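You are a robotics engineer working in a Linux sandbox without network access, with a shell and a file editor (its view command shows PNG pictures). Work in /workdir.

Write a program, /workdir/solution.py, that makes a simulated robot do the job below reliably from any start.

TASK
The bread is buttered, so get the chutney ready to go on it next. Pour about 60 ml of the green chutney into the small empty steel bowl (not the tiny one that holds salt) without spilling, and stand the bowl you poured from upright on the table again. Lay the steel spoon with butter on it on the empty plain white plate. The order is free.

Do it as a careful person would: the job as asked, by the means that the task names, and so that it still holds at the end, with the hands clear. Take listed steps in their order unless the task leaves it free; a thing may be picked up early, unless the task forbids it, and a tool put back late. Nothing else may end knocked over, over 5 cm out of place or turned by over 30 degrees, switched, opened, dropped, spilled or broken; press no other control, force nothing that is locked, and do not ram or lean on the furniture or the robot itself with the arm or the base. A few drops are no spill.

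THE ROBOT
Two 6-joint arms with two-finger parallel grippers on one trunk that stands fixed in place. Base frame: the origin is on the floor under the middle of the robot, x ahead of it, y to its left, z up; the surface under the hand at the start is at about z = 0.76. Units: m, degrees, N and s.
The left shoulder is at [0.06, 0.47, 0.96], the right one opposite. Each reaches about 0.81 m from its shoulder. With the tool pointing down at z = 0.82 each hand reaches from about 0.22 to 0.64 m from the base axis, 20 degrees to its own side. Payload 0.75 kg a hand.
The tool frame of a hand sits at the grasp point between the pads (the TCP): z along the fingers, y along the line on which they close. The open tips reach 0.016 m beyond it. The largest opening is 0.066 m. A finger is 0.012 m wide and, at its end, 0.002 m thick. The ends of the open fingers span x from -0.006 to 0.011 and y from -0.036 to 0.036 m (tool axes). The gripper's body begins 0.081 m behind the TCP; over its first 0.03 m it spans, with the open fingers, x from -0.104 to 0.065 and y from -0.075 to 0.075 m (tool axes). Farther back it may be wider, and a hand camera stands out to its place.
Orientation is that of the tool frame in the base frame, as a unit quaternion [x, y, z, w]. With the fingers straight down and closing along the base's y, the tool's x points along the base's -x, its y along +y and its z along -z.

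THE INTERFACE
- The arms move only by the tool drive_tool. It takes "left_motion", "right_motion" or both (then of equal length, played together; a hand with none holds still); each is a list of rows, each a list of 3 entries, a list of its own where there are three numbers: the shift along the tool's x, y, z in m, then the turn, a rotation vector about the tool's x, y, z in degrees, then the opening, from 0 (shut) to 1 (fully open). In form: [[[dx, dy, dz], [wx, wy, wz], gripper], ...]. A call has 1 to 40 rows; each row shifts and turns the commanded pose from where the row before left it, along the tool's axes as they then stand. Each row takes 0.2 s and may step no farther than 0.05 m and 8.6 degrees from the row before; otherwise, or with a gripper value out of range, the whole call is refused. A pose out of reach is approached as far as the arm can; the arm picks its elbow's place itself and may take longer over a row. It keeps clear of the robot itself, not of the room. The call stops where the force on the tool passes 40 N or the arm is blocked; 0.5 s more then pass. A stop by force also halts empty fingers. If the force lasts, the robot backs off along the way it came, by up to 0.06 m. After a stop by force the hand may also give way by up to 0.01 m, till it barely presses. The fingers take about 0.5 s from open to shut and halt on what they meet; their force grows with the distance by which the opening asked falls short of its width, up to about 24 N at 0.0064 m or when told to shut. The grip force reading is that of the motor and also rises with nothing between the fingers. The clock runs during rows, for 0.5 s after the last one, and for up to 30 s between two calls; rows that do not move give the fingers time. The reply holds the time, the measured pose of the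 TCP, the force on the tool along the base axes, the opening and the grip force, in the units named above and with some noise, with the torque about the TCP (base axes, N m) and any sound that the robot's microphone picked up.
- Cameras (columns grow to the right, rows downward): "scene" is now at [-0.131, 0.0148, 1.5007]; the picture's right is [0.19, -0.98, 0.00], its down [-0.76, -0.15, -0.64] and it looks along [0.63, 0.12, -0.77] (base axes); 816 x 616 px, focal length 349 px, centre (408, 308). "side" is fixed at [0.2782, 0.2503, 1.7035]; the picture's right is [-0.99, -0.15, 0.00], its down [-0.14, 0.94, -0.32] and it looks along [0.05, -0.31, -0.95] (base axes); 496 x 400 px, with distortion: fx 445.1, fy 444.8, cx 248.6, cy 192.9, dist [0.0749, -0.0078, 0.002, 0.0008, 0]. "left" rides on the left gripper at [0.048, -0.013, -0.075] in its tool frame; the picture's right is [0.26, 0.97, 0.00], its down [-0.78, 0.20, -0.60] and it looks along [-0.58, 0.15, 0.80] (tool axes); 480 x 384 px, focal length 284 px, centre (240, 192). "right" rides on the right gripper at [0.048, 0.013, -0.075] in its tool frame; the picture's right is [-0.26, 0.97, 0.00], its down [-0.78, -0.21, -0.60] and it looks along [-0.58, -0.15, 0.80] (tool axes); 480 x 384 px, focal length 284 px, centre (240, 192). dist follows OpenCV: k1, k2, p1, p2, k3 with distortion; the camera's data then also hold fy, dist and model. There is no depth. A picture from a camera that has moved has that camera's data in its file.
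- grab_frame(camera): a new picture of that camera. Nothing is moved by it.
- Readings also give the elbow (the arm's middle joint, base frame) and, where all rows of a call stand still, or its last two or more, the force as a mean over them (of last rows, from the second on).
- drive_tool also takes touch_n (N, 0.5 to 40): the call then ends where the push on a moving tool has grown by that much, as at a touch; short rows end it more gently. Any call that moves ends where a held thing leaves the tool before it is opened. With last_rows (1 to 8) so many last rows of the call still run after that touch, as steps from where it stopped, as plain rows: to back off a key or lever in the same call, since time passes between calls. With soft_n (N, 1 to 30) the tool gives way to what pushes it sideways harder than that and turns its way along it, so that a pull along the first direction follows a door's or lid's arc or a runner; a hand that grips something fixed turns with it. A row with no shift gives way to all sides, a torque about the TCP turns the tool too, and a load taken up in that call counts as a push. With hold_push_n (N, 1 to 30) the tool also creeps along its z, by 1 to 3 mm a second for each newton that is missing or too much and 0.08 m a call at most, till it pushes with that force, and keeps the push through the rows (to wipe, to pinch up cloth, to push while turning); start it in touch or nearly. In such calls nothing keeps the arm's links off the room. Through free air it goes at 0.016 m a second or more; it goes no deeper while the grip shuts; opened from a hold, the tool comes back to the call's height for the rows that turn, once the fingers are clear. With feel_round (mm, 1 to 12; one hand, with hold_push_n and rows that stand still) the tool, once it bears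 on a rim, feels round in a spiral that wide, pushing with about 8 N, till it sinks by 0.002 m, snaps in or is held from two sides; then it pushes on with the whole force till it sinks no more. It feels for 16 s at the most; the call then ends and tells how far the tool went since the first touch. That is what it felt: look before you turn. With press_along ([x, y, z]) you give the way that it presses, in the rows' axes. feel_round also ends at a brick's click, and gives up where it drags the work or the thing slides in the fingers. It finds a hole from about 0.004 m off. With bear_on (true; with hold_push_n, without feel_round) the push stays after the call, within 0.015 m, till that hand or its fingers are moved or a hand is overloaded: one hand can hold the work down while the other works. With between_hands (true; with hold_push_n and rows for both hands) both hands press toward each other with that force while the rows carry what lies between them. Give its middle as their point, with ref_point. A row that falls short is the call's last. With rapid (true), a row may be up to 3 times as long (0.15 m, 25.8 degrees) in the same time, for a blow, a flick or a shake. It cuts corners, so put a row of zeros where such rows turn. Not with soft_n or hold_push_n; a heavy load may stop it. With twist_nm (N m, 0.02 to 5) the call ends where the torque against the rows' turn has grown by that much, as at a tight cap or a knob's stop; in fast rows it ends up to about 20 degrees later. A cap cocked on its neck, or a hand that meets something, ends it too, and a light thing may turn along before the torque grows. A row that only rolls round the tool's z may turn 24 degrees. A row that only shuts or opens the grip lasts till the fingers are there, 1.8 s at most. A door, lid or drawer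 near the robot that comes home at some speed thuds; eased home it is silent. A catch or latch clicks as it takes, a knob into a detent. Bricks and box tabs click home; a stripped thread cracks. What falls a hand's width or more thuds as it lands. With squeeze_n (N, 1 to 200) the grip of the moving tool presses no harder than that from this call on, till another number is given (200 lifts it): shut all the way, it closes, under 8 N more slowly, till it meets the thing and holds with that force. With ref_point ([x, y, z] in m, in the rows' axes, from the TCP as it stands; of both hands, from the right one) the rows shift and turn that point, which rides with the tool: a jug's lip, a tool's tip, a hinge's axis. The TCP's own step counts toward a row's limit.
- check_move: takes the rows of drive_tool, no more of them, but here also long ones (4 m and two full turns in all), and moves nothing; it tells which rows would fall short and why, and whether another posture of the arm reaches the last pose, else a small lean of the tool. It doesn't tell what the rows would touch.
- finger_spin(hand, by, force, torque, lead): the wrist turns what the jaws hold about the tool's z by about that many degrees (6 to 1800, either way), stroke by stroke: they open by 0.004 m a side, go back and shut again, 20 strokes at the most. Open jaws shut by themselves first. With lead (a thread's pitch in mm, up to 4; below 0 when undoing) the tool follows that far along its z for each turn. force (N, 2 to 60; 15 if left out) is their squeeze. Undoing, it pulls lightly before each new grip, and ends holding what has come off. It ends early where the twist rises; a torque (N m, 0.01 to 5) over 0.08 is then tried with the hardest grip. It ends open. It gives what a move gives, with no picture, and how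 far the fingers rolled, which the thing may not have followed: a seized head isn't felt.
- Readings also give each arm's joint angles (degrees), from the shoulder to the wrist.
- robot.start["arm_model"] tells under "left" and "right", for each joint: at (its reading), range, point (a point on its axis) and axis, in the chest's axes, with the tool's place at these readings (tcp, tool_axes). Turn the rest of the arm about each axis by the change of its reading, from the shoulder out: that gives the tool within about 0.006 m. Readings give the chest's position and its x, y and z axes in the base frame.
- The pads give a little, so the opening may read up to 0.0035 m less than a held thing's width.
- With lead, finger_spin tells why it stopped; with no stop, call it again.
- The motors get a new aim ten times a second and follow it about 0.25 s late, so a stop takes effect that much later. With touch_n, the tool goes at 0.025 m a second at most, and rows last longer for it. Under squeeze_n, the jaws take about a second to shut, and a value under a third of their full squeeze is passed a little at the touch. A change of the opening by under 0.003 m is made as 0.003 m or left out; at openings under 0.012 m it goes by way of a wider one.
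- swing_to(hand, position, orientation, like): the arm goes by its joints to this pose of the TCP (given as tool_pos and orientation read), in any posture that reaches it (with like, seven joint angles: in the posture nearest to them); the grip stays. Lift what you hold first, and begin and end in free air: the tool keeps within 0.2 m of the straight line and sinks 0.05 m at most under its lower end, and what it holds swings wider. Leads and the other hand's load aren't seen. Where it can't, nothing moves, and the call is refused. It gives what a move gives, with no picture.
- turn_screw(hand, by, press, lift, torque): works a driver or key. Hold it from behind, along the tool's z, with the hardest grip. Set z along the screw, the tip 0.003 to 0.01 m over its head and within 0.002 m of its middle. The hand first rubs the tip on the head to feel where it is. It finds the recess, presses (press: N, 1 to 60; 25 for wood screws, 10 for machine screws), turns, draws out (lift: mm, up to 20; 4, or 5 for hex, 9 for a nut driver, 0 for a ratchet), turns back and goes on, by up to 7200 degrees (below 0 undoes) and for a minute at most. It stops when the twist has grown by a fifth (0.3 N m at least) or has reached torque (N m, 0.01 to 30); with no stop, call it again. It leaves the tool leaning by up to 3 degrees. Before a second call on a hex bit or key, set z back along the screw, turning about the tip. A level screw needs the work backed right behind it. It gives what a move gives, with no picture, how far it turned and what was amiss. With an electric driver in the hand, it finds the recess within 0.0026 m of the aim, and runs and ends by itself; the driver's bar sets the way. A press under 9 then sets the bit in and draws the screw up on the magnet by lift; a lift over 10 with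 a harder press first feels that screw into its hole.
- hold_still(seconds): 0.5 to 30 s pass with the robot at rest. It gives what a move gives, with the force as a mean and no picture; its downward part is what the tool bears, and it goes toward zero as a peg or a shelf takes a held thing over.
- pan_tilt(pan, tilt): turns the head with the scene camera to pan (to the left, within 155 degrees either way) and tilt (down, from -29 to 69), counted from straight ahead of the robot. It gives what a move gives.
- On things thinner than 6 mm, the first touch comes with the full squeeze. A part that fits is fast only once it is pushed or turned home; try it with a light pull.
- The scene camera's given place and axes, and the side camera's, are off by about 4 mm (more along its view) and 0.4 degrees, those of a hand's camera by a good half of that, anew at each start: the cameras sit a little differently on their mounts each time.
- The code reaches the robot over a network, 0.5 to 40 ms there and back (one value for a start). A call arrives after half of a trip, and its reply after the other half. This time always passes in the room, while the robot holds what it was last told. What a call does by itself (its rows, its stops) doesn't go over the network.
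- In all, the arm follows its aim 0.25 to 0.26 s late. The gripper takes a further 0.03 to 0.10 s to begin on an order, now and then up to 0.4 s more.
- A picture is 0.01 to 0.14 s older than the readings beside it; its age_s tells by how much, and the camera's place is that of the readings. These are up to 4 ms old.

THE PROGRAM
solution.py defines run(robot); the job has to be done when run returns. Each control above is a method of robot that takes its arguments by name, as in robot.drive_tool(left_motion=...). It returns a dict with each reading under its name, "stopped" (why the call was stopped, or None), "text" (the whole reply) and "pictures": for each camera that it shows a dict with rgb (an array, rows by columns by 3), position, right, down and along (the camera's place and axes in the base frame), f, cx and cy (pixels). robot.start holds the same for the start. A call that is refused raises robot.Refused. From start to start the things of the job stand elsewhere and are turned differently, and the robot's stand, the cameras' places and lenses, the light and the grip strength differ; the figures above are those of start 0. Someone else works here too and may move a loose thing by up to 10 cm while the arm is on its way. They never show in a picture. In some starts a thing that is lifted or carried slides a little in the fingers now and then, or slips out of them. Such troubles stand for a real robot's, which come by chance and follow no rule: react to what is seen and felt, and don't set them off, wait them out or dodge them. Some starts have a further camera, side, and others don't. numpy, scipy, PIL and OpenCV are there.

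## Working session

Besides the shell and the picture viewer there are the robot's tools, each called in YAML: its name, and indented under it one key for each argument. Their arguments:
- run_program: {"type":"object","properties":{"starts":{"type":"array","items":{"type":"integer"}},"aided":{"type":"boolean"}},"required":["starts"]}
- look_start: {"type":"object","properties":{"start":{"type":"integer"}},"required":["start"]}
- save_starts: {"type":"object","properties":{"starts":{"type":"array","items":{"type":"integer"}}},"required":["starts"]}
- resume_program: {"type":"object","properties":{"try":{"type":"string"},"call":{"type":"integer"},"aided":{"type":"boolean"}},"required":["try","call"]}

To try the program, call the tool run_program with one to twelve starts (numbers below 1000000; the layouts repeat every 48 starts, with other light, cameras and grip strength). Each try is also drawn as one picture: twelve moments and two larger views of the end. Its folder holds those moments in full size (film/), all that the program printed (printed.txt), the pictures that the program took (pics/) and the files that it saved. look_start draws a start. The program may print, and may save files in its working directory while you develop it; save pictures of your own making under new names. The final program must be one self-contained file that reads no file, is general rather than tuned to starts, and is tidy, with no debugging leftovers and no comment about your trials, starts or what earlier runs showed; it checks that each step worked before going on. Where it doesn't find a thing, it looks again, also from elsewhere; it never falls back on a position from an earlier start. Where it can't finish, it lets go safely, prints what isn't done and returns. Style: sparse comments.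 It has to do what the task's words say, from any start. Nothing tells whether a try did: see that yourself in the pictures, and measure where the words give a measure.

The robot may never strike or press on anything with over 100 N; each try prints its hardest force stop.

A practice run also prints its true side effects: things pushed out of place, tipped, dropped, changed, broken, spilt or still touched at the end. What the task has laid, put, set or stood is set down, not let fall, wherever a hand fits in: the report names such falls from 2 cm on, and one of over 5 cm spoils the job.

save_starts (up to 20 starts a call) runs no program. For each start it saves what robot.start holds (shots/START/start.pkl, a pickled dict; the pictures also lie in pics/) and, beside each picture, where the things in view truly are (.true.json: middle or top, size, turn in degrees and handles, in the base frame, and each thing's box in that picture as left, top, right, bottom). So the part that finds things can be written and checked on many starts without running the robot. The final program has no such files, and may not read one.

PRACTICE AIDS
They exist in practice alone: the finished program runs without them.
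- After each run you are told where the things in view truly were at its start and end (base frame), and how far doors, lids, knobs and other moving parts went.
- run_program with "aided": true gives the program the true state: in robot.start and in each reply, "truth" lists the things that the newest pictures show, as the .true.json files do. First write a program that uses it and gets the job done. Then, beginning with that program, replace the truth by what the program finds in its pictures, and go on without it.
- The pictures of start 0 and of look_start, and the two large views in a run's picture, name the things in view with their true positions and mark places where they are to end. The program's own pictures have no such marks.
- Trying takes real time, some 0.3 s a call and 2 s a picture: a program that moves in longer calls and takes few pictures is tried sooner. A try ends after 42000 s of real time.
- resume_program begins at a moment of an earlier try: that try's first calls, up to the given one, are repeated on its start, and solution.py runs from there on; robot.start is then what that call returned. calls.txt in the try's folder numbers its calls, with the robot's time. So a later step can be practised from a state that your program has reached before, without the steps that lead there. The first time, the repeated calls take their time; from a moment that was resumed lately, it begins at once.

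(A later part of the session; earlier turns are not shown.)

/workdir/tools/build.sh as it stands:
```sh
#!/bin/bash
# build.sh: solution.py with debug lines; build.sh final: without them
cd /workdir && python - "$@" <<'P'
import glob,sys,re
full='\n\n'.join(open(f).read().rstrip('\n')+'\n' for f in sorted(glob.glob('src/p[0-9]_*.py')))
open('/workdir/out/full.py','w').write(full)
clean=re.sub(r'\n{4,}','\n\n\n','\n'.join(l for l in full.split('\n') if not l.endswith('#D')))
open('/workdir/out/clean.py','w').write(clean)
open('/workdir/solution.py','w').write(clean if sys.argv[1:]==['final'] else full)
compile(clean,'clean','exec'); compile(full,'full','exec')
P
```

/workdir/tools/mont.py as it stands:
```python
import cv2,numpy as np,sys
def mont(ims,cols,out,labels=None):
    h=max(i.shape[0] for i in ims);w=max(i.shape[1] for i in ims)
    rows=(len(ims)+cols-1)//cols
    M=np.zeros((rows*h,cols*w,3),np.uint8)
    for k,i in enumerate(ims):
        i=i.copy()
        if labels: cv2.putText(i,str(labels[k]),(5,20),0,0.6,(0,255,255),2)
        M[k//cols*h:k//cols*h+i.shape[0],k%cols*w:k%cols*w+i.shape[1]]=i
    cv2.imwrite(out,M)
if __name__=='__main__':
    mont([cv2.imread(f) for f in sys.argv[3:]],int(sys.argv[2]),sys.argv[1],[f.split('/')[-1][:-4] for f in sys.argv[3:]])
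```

run_program:
  starts: [0,1,2,4,8,15,6,17]
  aided: true

```text
start 0: the program ran to its end; ended at 74 s after 39 calls; force stops 0; side effects: none; picture: runs/031_start0/film.png
truly, at the start (base frame, m): steel bowl of green chutney middle [0.489, -0.192, 0.782], turned -155.0 degrees; small steel dip bowl middle [0.553, 0.001, 0.778], turned -32.0 degrees; plank table top [0.47, -0.1, 0.76], turned -90.0 degrees; steel butter spoon middle [0.303, -0.231, 0.766], turned 77.0 degrees; side plate middle [0.36, 0.165, 0.77], turned -90.0 degrees; butter-smeared bread slice middle [0.312, -0.033, 0.786]; bread slice middle [0.298, -0.038, 0.773]; speckled side plate middle [0.296, -0.041, 0.769], turned -90.0 degrees; tomato slice middle [0.358, 0.343, 0.774], turned -15.0 degrees; tomato slice middle [0.364, 0.352, 0.767], turned -7.0 degrees; tomato slice middle [0.295, 0.36, 0.767], turned 33.0 degrees; block of soft butter middle [0.635, 0.261, 0.777]; steel plate of salad slices middle [0.34, 0.405, 0.769], turned -90.0 degrees; tomato slice middle [0.325, 0.413, 0.768], turned 171.0 degrees; steel butter dish middle [0.635, 0.26, 0.767], turned -90.0 degrees; cucumber slice middle [0.399, 0.428, 0.766], turned 156.0 degrees
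truly, at the end (base frame, m): steel bowl of green chutney middle [0.489, -0.192, 0.782], turned -155.0 degrees; small steel dip bowl middle [0.553, 0.001, 0.778], turned -32.0 degrees; plank table top [0.47, -0.1, 0.76], turned -90.0 degrees; steel butter spoon middle [0.345, 0.143, 0.777], turned 78.0 degrees; side plate middle [0.36, 0.165, 0.77], turned -90.0 degrees; cucumber slice middle [0.316, 0.466, 0.767], turned 151.0 degrees; cucumber slice middle [0.358, 0.454, 0.771], turned 170.0 degrees; tomato slice middle [0.325, 0.413, 0.768], turned 171.0 degrees; cucumber slice middle [0.364, 0.463, 0.766], turned -95.0 degrees; steel plate of salad slices middle [0.34, 0.405, 0.769], turned -90.0 degrees; tomato slice middle [0.295, 0.36, 0.767], turned 33.0 degrees; cucumber slice middle [0.399, 0.428, 0.766], turned 156.0 degrees; tomato slice middle [0.358, 0.343, 0.774], turned -15.0 degrees; tomato slice middle [0.364, 0.352, 0.767], turned -7.0 degrees; boiled potato slice middle [0.366, 0.598, 0.768], turned 171.0 degrees; lunch box lid middle [0.53, -0.523, 0.827], turned to -0.0 degrees (shut 0.0, open 105.0)
truly, parts that move: lunch box lid turns from 0 (shut) to 105 (open) degrees: -0 at the start, -0 to -0 on the way, -0 at the end; sandwich press lid turns from 0 (shut) to 100 (open) degrees: -0 at the start, -0 to -0 on the way, -0 at the end
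f 0.23 done True

start 1: the program ran to its end; ended at 80 s after 43 calls; force stops 0; side effects: none; picture: runs/031_start1/film.png
truly, at the start (base frame, m): steel bowl of green chutney middle [0.464, -0.169, 0.782], turned -2.0 degrees; small steel dip bowl middle [0.605, 0.033, 0.778], turned 0.0 degrees; plank table top [0.47, -0.05, 0.76], turned -90.0 degrees; steel butter spoon middle [0.303, -0.181, 0.766], turned 77.0 degrees; side plate middle [0.36, 0.215, 0.77], turned -90.0 degrees; butter-smeared bread slice middle [0.312, 0.017, 0.786]; bread slice middle [0.298, 0.012, 0.773]; speckled side plate middle [0.296, 0.01, 0.769], turned -90.0 degrees; tomato ketchup bottle flip lid middle [0.675, -0.3, 0.96], turned to -0.0 degrees (shut 0.0, open 150.0); tomato slice middle [0.358, 0.393, 0.774], turned -15.0 degrees; tiny steel salt bowl middle [0.652, -0.205, 0.774], turned -90.0 degrees; tomato ketchup bottle middle [0.675, -0.3, 0.858], turned -98.0 degrees; tomato slice middle [0.295, 0.41, 0.767], turned 33.0 degrees; tomato slice middle [0.364, 0.402, 0.767], turned -7.0 degrees; lunch box lid middle [0.53, -0.473, 0.827], turned to -0.0 degrees (shut 0.0, open 105.0)
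truly, at the end (base frame, m): steel bowl of green chutney middle [0.464, -0.169, 0.782], turned -2.0 degrees; small steel dip bowl middle [0.605, 0.033, 0.778], turned 0.0 degrees; plank table top [0.47, -0.05, 0.76], turned -90.0 degrees; steel butter spoon middle [0.355, 0.187, 0.777], turned 78.0 degrees; side plate middle [0.36, 0.215, 0.77], turned -90.0 degrees; tomato slice middle [0.325, 0.463, 0.768], turned 171.0 degrees; cucumber slice middle [0.358, 0.504, 0.771], turned 170.0 degrees; cucumber slice middle [0.316, 0.517, 0.767], turned 151.0 degrees; tomato slice middle [0.295, 0.41, 0.767], turned 33.0 degrees; steel plate of salad slices middle [0.34, 0.455, 0.769], turned -90.0 degrees; tomato slice middle [0.358, 0.393, 0.774], turned -15.0 degrees; cucumber slice middle [0.364, 0.513, 0.766], turned -95.0 degrees; tomato slice middle [0.364, 0.402, 0.767], turned -7.0 degrees; cucumber slice middle [0.399, 0.479, 0.766], turned 156.0 degrees; lunch box lid middle [0.53, -0.473, 0.827], turned to -0.0 degrees (shut 0.0, open 105.0); boiled potato slice middle [0.366, 0.648, 0.768], turned 171.0 degrees
truly, parts that move: tomato ketchup bottle flip lid turns from 0 (shut) to 150 (open) degrees: -0 at the start, -0 to -0 on the way, -0 at the end; lunch box lid turns from 0 (shut) to 105 (open) degrees: -0 at the start, -0 to -0 on the way, -0 at the end; sandwich press lid turns from 0 (shut) to 100 (open) degrees: -0 at the start, -0 to -0 on the way, -0 at the end
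f 0.38 done True

start 2: the program ran to its end; ended at 78 s after 40 calls; force stops 0; side effects: none; picture: runs/031_start2/film.png
truly, at the start (base frame, m): steel bowl of green chutney middle [0.451, -0.166, 0.782], turned -60.0 degrees; small steel dip bowl middle [0.593, -0.001, 0.778], turned 11.0 degrees; plank table top [0.47, -0.05, 0.76], turned -90.0 degrees; steel butter spoon middle [0.303, -0.181, 0.766], turned 77.0 degrees; side plate middle [0.36, 0.215, 0.77], turned -90.0 degrees; butter-smeared bread slice middle [0.312, 0.017, 0.786]; bread slice middle [0.298, 0.012, 0.773]; speckled side plate middle [0.296, 0.009, 0.769], turned -90.0 degrees; tomato ketchup bottle flip lid middle [0.675, -0.3, 0.96], turned to -0.0 degrees (shut 0.0, open 150.0); tomato ketchup bottle middle [0.675, -0.3, 0.858], turned -98.0 degrees; tiny steel salt bowl middle [0.652, -0.205, 0.774], turned -90.0 degrees; lunch box lid middle [0.53, -0.473, 0.827], turned to -0.0 degrees (shut 0.0, open 105.0); lunch box middle [0.53, -0.47, 0.782], turned -2.0 degrees; tomato slice middle [0.358, 0.393, 0.774], turned -15.0 degrees; tomato slice middle [0.295, 0.41, 0.767], turned 33.0 degrees; tomato slice middle [0.364, 0.402, 0.767], turned -7.0 degrees
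truly, at the end (base frame, m): steel bowl of green chutney middle [0.451, -0.166, 0.782], turned -60.0 degrees; small steel dip bowl middle [0.593, -0.001, 0.778], turned 11.0 degrees; plank table top [0.47, -0.05, 0.76], turned -90.0 degrees; steel butter spoon middle [0.351, 0.192, 0.777], turned 103.0 degrees; side plate middle [0.36, 0.215, 0.77], turned -90.0 degrees; tomato slice middle [0.325, 0.463, 0.768], turned 171.0 degrees; cucumber slice middle [0.358, 0.504, 0.771], turned 170.0 degrees; cucumber slice middle [0.316, 0.516, 0.767], turned 151.0 degrees; steel plate of salad slices middle [0.34, 0.455, 0.769], turned -90.0 degrees; tomato slice middle [0.295, 0.41, 0.767], turned 33.0 degrees; tomato slice middle [0.358, 0.393, 0.774], turned -15.0 degrees; cucumber slice middle [0.364, 0.513, 0.766], turned -95.0 degrees; tomato slice middle [0.364, 0.402, 0.767], turned -7.0 degrees; cucumber slice middle [0.399, 0.478, 0.766], turned 156.0 degrees; lunch box lid middle [0.53, -0.473, 0.827], turned to -0.0 degrees (shut 0.0, open 105.0); boiled potato slice middle [0.366, 0.648, 0.768], turned 171.0 degrees
truly, parts that move: tomato ketchup bottle flip lid turns from 0 (shut) to 150 (open) degrees: -0 at the start, -0 to -0 on the way, -0 at the end; lunch box lid turns from 0 (shut) to 105 (open) degrees: -0 at the start, -0 to -0 on the way, -0 at the end; sandwich press lid turns from 0 (shut) to 100 (open) degrees: -0 at the start, -0 to -0 on the way, -0 at the end
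f 0.62 done True

start 4: the program ran to its end; ended at 110 s after 56 calls; force stops 0; side effects: none; picture: runs/031_start4/film.png
truly, at the start (base frame, m): steel bowl of green chutney middle [0.42, -0.144, 0.782], turned -98.0 degrees; small steel dip bowl middle [0.543, 0.013, 0.778], turned -104.0 degrees; plank table top [0.47, 0.0, 0.76], turned -90.0 degrees; steel butter spoon middle [0.303, -0.131, 0.766], turned 77.0 degrees; side plate middle [0.36, 0.265, 0.77], turned -90.0 degrees; butter-smeared bread slice middle [0.312, 0.067, 0.786]; bread slice middle [0.298, 0.062, 0.773]; speckled side plate middle [0.297, 0.059, 0.769], turned -90.0 degrees; tomato slice middle [0.358, 0.443, 0.774], turned -15.0 degrees; tomato slice middle [0.364, 0.452, 0.767], turned -7.0 degrees; tomato ketchup bottle flip lid middle [0.675, -0.25, 0.96], turned to -0.0 degrees (shut 0.0, open 150.0)
truly, at the end (base frame, m): steel bowl of green chutney middle [0.42, -0.144, 0.782], turned -98.0 degrees; small steel dip bowl middle [0.543, 0.013, 0.778], turned -104.0 degrees; plank table top [0.47, 0.0, 0.76], turned -90.0 degrees; steel butter spoon middle [0.372, 0.243, 0.777], turned 124.0 degrees; side plate middle [0.36, 0.265, 0.77], turned -90.0 degrees; tomato slice middle [0.358, 0.443, 0.774], turned -15.0 degrees; tomato slice middle [0.295, 0.46, 0.767], turned 33.0 degrees; tomato slice middle [0.325, 0.513, 0.768], turned 171.0 degrees; tomato slice middle [0.364, 0.452, 0.767], turned -7.0 degrees; steel plate of salad slices middle [0.34, 0.505, 0.769], turned -90.0 degrees; cucumber slice middle [0.358, 0.554, 0.771], turned 170.0 degrees; cucumber slice middle [0.317, 0.566, 0.767], turned 151.0 degrees; cucumber slice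 middle [0.364, 0.563, 0.766], turned -95.0 degrees; cucumber slice middle [0.399, 0.528, 0.766], turned 156.0 degrees; sandwich press lid middle [0.407, -0.695, 0.853], turned to -0.0 degrees (shut 0.0, open 100.0); lunch box lid middle [0.53, -0.423, 0.827], turned to -0.0 degrees (shut 0.0, open 105.0)
truly, parts that move: tomato ketchup bottle flip lid turns from 0 (shut) to 150 (open) degrees: -0 at the start, -0 to -0 on the way, -0 at the end; sandwich press lid turns from 0 (shut) to 100 (open) degrees: -0 at the start, -0 to -0 on the way, -0 at the end; lunch box lid turns from 0 (shut) to 105 (open) degrees: -0 at the start, -0 to -0 on the way, -0 at the end
f 0.54 done True

start 8: the program ran to its end; ended at 78 s after 40 calls; force stops 0; side effects: none; picture: runs/031_start8/film.png
truly, at the start (base frame, m): steel bowl of green chutney middle [0.502, -0.261, 0.782], turned 179.0 degrees; small steel dip bowl middle [0.503, 0.011, 0.778], turned -145.0 degrees; plank table top [0.47, -0.05, 0.76], turned -90.0 degrees; steel butter spoon middle [0.303, -0.181, 0.766], turned 77.0 degrees; side plate middle [0.346, 0.214, 0.77], turned -1.0 degrees; butter-smeared bread slice middle [0.312, 0.017, 0.786]; bread slice middle [0.298, 0.012, 0.773]; speckled side plate middle [0.296, 0.009, 0.769], turned -90.0 degrees; tomato ketchup bottle flip lid middle [0.675, -0.3, 0.96], turned to -0.0 degrees (shut 0.0, open 150.0); tomato ketchup bottle middle [0.675, -0.3, 0.858], turned -98.0 degrees; lunch box lid middle [0.53, -0.473, 0.827], turned to -0.0 degrees (shut 0.0, open 105.0); tiny steel salt bowl middle [0.652, -0.205, 0.774], turned -90.0 degrees; lunch box middle [0.53, -0.47, 0.782], turned -2.0 degrees; tomato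 slice middle [0.358, 0.393, 0.774], turned -15.0 degrees; tomato slice middle [0.364, 0.402, 0.767], turned -7.0 degrees; tomato slice middle [0.295, 0.41, 0.767], turned 33.0 degrees
truly, at the end (base frame, m): steel bowl of green chutney middle [0.502, -0.261, 0.782], turned 179.0 degrees; small steel dip bowl middle [0.503, 0.011, 0.778], turned -145.0 degrees; plank table top [0.47, -0.05, 0.76], turned -90.0 degrees; steel butter spoon middle [0.332, 0.198, 0.777], turned 75.0 degrees; side plate middle [0.346, 0.214, 0.77], turned -1.0 degrees; tomato slice middle [0.325, 0.463, 0.768], turned 171.0 degrees; cucumber slice middle [0.316, 0.516, 0.767], turned 151.0 degrees; cucumber slice middle [0.358, 0.504, 0.771], turned 170.0 degrees; tomato slice middle [0.295, 0.41, 0.767], turned 33.0 degrees; steel plate of salad slices middle [0.34, 0.455, 0.769], turned -90.0 degrees; tomato slice middle [0.358, 0.393, 0.774], turned -15.0 degrees; cucumber slice middle [0.364, 0.513, 0.766], turned -95.0 degrees; tomato slice middle [0.364, 0.402, 0.767], turned -7.0 degrees; cucumber slice middle [0.399, 0.478, 0.766], turned 156.0 degrees; lunch box lid middle [0.53, -0.473, 0.827], turned to -0.0 degrees (shut 0.0, open 105.0); boiled potato slice middle [0.366, 0.648, 0.768], turned 171.0 degrees
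truly, parts that move: tomato ketchup bottle flip lid turns from 0 (shut) to 150 (open) degrees: -0 at the start, -0 to -0 on the way, -0 at the end; lunch box lid turns from 0 (shut) to 105 (open) degrees: -0 at the start, -0 to -0 on the way, -0 at the end; sandwich press lid turns from 0 (shut) to 100 (open) degrees: -0 at the start, -0 to -0 on the way, -0 at the end
f 0.31 done True

start 15: the program ran to its end; ended at 84 s after 40 calls; force stops 0; side effects: none; picture: runs/031_start15/film.png
truly, at the start (base frame, m): steel bowl of green chutney middle [0.536, -0.146, 0.782], turned 99.0 degrees; small steel dip bowl middle [0.535, -0.003, 0.778], turned 98.0 degrees; plank table top [0.47, -0.05, 0.76], turned -90.0 degrees; steel butter spoon middle [0.303, -0.181, 0.766], turned 77.0 degrees; side plate middle [0.36, 0.215, 0.77], turned -90.0 degrees; butter-smeared bread slice middle [0.312, 0.017, 0.786]; bread slice middle [0.298, 0.012, 0.773]; speckled side plate middle [0.296, 0.009, 0.769], turned -90.0 degrees; tomato ketchup bottle flip lid middle [0.675, -0.3, 0.96], turned to -0.0 degrees (shut 0.0, open 150.0); lunch box lid middle [0.53, -0.473, 0.827], turned to -0.0 degrees (shut 0.0, open 105.0); tomato ketchup bottle middle [0.675, -0.3, 0.858], turned -98.0 degrees; tiny steel salt bowl middle [0.652, -0.205, 0.774], turned -90.0 degrees; lunch box middle [0.53, -0.47, 0.782], turned -2.0 degrees; tomato slice middle [0.358, 0.393, 0.774], turned -15.0 degrees
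truly, at the end (base frame, m): steel bowl of green chutney middle [0.536, -0.146, 0.782], turned 99.0 degrees; small steel dip bowl middle [0.535, -0.003, 0.778], turned 98.0 degrees; plank table top [0.47, -0.05, 0.76], turned -90.0 degrees; steel butter spoon middle [0.368, 0.223, 0.778], turned -114.0 degrees; side plate middle [0.36, 0.215, 0.77], turned -90.0 degrees; tomato slice middle [0.325, 0.463, 0.768], turned 171.0 degrees; cucumber slice middle [0.358, 0.504, 0.771], turned 170.0 degrees; cucumber slice middle [0.316, 0.516, 0.767], turned 151.0 degrees; steel plate of salad slices middle [0.34, 0.455, 0.769], turned -90.0 degrees; tomato slice middle [0.295, 0.41, 0.767], turned 33.0 degrees; cucumber slice middle [0.364, 0.513, 0.766], turned -95.0 degrees; tomato slice middle [0.358, 0.393, 0.774], turned -15.0 degrees; tomato slice middle [0.364, 0.402, 0.767], turned -7.0 degrees; cucumber slice middle [0.399, 0.478, 0.766], turned 156.0 degrees; lunch box lid middle [0.53, -0.473, 0.827], turned to -0.0 degrees (shut 0.0, open 105.0); boiled potato slice middle [0.366, 0.648, 0.768], turned 171.0 degrees
truly, parts that move: tomato ketchup bottle flip lid turns from 0 (shut) to 150 (open) degrees: -0 at the start, -0 to -0 on the way, -0 at the end; lunch box lid turns from 0 (shut) to 105 (open) degrees: -0 at the start, -0 to -0 on the way, -0 at the end; sandwich press lid turns from 0 (shut) to 100 (open) degrees: -0 at the start, -0 to -0 on the way, -0 at the end
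f 0.69 done True

start 6: the program ran to its end; ended at 78 s after 40 calls; force stops 0; side effects: none; picture: runs/031_start6/film.png
truly, at the start (base frame, m): steel bowl of green chutney middle [0.451, -0.208, 0.782], turned 168.0 degrees; small steel dip bowl middle [0.498, -0.074, 0.778], turned 105.0 degrees; plank table top [0.47, -0.1, 0.76], turned -90.0 degrees; steel butter spoon middle [0.303, -0.231, 0.766], turned 77.0 degrees; side plate middle [0.36, 0.165, 0.77], turned -90.0 degrees; butter-smeared bread slice middle [0.312, -0.033, 0.786]; bread slice middle [0.298, -0.038, 0.773]; speckled side plate middle [0.296, -0.04, 0.769], turned -90.0 degrees; tomato slice middle [0.358, 0.343, 0.774], turned -15.0 degrees; tomato ketchup bottle flip lid middle [0.675, -0.35, 0.96], turned to -0.0 degrees (shut 0.0, open 150.0); tomato slice middle [0.364, 0.352, 0.767], turned -7.0 degrees; tomato slice middle [0.295, 0.36, 0.767], turned 33.0 degrees; steel plate of salad slices middle [0.34, 0.405, 0.769], turned -90.0 degrees; tomato slice middle [0.325, 0.413, 0.768], turned 171.0 degrees; tomato ketchup bottle middle [0.675, -0.35, 0.858], turned -98.0 degrees; tiny steel salt bowl middle [0.652, -0.255, 0.774], turned -90.0 degrees
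truly, at the end (base frame, m): steel bowl of green chutney middle [0.451, -0.208, 0.782], turned 168.0 degrees; small steel dip bowl middle [0.498, -0.074, 0.778], turned 105.0 degrees; plank table top [0.47, -0.1, 0.76], turned -90.0 degrees; steel butter spoon middle [0.355, 0.149, 0.777], turned 101.0 degrees; side plate middle [0.36, 0.165, 0.77], turned -90.0 degrees; cucumber slice middle [0.316, 0.467, 0.767], turned 151.0 degrees; cucumber slice middle [0.358, 0.454, 0.771], turned 170.0 degrees; tomato slice middle [0.325, 0.413, 0.768], turned 171.0 degrees; cucumber slice middle [0.364, 0.463, 0.766], turned -95.0 degrees; steel plate of salad slices middle [0.34, 0.405, 0.769], turned -90.0 degrees; cucumber slice middle [0.399, 0.429, 0.766], turned 156.0 degrees; tomato slice middle [0.295, 0.36, 0.767], turned 33.0 degrees; tomato slice middle [0.358, 0.343, 0.774], turned -15.0 degrees; boiled potato slice middle [0.366, 0.598, 0.768], turned 171.0 degrees; tomato slice middle [0.364, 0.352, 0.767], turned -7.0 degrees; onion slice middle [0.283, 0.635, 0.766], turned 160.0 degrees
truly, parts that move: tomato ketchup bottle flip lid turns from 0 (shut) to 150 (open) degrees: -0 at the start, -0 to -0 on the way, -0 at the end; lunch box lid turns from 0 (shut) to 105 (open) degrees: -0 at the start, -0 to -0 on the way, -0 at the end; sandwich press lid turns from 0 (shut) to 100 (open) degrees: -0 at the start, -0 to -0 on the way, -0 at the end
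f 0.77 done True

start 17: the program ran to its end; ended at 83 s after 38 calls; force stops 0; side effects: none; picture: runs/031_start17/film.png
truly, at the start (base frame, m): steel bowl of green chutney middle [0.424, -0.241, 0.782], turned -177.0 degrees; small steel dip bowl middle [0.457, 0.018, 0.778], turned -161.0 degrees; plank table top [0.47, -0.05, 0.76], turned -90.0 degrees; steel butter spoon middle [0.303, -0.181, 0.766], turned 77.0 degrees; side plate middle [0.36, 0.215, 0.77], turned -90.0 degrees; butter-smeared bread slice middle [0.312, 0.017, 0.786]; bread slice middle [0.298, 0.012, 0.773]; speckled side plate middle [0.296, 0.009, 0.769], turned -90.0 degrees; tomato ketchup bottle flip lid middle [0.675, -0.3, 0.96], turned to -0.0 degrees (shut 0.0, open 150.0); tomato slice middle [0.358, 0.393, 0.774], turned -15.0 degrees; tomato slice middle [0.295, 0.41, 0.767], turned 33.0 degrees; tomato slice middle [0.364, 0.402, 0.767], turned -7.0 degrees
truly, at the end (base frame, m): steel bowl of green chutney middle [0.424, -0.241, 0.782], turned -177.0 degrees; small steel dip bowl middle [0.457, 0.018, 0.778], turned -161.0 degrees; plank table top [0.47, -0.05, 0.76], turned -90.0 degrees; steel butter spoon middle [0.39, 0.008, 0.77], turned 86.0 degrees; side plate middle [0.36, 0.215, 0.77], turned -90.0 degrees; tomato slice middle [0.325, 0.463, 0.768], turned 171.0 degrees; cucumber slice middle [0.358, 0.504, 0.771], turned 170.0 degrees; cucumber slice middle [0.316, 0.516, 0.767], turned 151.0 degrees; steel plate of salad slices middle [0.34, 0.455, 0.769], turned -90.0 degrees; tomato slice middle [0.295, 0.41, 0.767], turned 33.0 degrees; tomato slice middle [0.358, 0.393, 0.774], turned -15.0 degrees; cucumber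 slice middle [0.364, 0.513, 0.766], turned -95.0 degrees; tomato slice middle [0.364, 0.402, 0.767], turned -7.0 degrees; cucumber slice middle [0.399, 0.478, 0.766], turned 156.0 degrees; lunch box lid middle [0.53, -0.473, 0.827], turned to -0.0 degrees (shut 0.0, open 105.0); boiled potato slice middle [0.366, 0.648, 0.768], turned 171.0 degrees
truly, parts that move: tomato ketchup bottle flip lid turns from 0 (shut) to 150 (open) degrees: -0 at the start, -0 to -0 on the way, -0 at the end; lunch box lid turns from 0 (shut) to 105 (open) degrees: -0 at the start, -0 to -0 on the way, -0 at the end; sandwich press lid turns from 0 (shut) to 100 (open) degrees: -0 at the start, -0 to -0 on the way, -0 at the end
f 0.54 done False
```

```bash
cd /workdir; bash tools/build.sh; for s in 17 4; do echo == $s; sed -n '/DROPPED/,$p' runs/031_start$s/log.txt | grep -v "^round\|vacated\|resync\|side plate\|^   t " | cut -c1-140 | head -14; done; python - <<'P'
import sys,glob,json; sys.path.insert(0,'/workdir/tools')
from mont import *
ims=[];names=[]
for s in (17,4):
    fs=sorted(glob.glob(f'/workdir/runs/031_start{s}/pics/*scene.png'))
    f=fs[3]
    im=cv2.imread(f)[255:400,290:560]
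    ims.append(cv2.resize(im,None,fx=2,fy=2,interpolation=cv2.INTER_CUBIC)); names.append(f'{s} '+f[-13:-4])
mont(ims,2,'/workdir/out/a.png',names)
P
```

```text
== 17
DROPPED at 0.54
spoon score 0.52 [0.392 0.014 0.769] 90
spoon score 0.54 [0.39  0.016 0.769] 90
spoon score 0.52 [0.394 0.012 0.769] 90
spoon score 0.51 [0.394 0.014 0.769] 90
spoon score 0.52 [0.392 0.014 0.769] 90
spoon score 0.52 [0.39  0.016 0.769] 90
spoon score 0.51 [0.394 0.01  0.769] 90
spoon score 0.52 [0.394 0.014 0.769] 90
not found: spoon
   true steel butter spoon [0.39, 0.008, 0.77] tilt 174 yaw 86.0 
== 4
DROPPED at 0.54
spoon score 1.06 [0.43  0.062 0.769] 70
spoon score 1.08 [0.43  0.062 0.769] 72.0
   true steel butter spoon [0.432, 0.066, 0.766] tilt 5 yaw 73.0 [-2. -4.  3.]
spoon plan left -0.6 grasp [-0.005   0.      0.0091] [-0.342   0.     -0.9397] rest [0.364  0.2724 0.837 ] -120
spoon score 0.37 [0.434 0.064 0.769] 68.0
aside -0.0028 along 0.0031
spoon score 0.38 [0.4387 0.0791 0.769 ] 68.0
aside 0.0002 along 0.019
the spoon is not in the left hand
spoon score 0.64 [0.434 0.062 0.769] 80
spoon score 0.81 [0.434 0.06  0.769] 84.0
   true steel butter spoon [0.438, 0.063, 0.77] tilt 174 yaw 82.0 [-4. -3. -1.]
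spoon plan left -0.1 grasp [-0.005   0.      0.0088] [-0.1736  0.     -0.9848] rest [0.364  0.2516 0.837 ] 120
```

View /workdir/out/a.png

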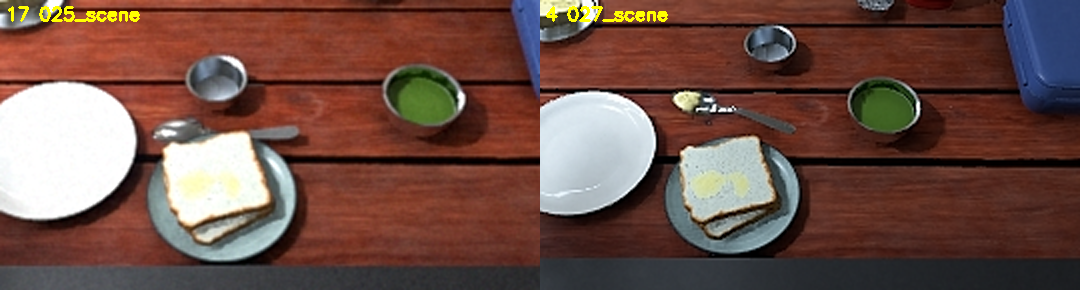

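```bash
cd /workdir && wc -l src/*.py && cat tools/build.sh
```

```text
   16 src/e10.py
   23 src/e11.py
   34 src/e12.py
    3 src/e13.py
   14 src/e14.py
   31 src/e2.py
   45 src/e3.py
   50 src/e4.py
   13 src/e5.py
   17 src/e6.py
   23 src/e7.py
   32 src/e8.py
   29 src/e9.py
   28 src/e_drop.py
   29 src/e_dump.py
   94 src/lib0.py
   17 src/lib1.py
  202 src/p1_base.py
  303 src/p2_sight.py
  170 src/p3_arm.py
  264 src/p4_plan.py
  341 src/p5_job.py
 1778 total
#!/bin/bash
# build.sh: solution.py with debug lines; build.sh final: without them
cd /workdir && python - "$@" <<'P'
import glob,sys,re
full='\n\n'.join(open(f).read().rstrip('\n')+'\n' for f in sorted(glob.glob('src/p[0-9]_*.py')))
open('/workdir/out/full.py','w').write(full)
clean=re.sub(r'\n{4,}','\n\n\n','\n'.join(l for l in full.split('\n') if not l.endswith('#D')))
open('/workdir/out/clean.py','w').write(clean)
open('/workdir/solution.py','w').write(clean if sys.argv[1:]==['final'] else full)
compile(clean,'clean','exec'); compile(full,'full','exec')
P
```

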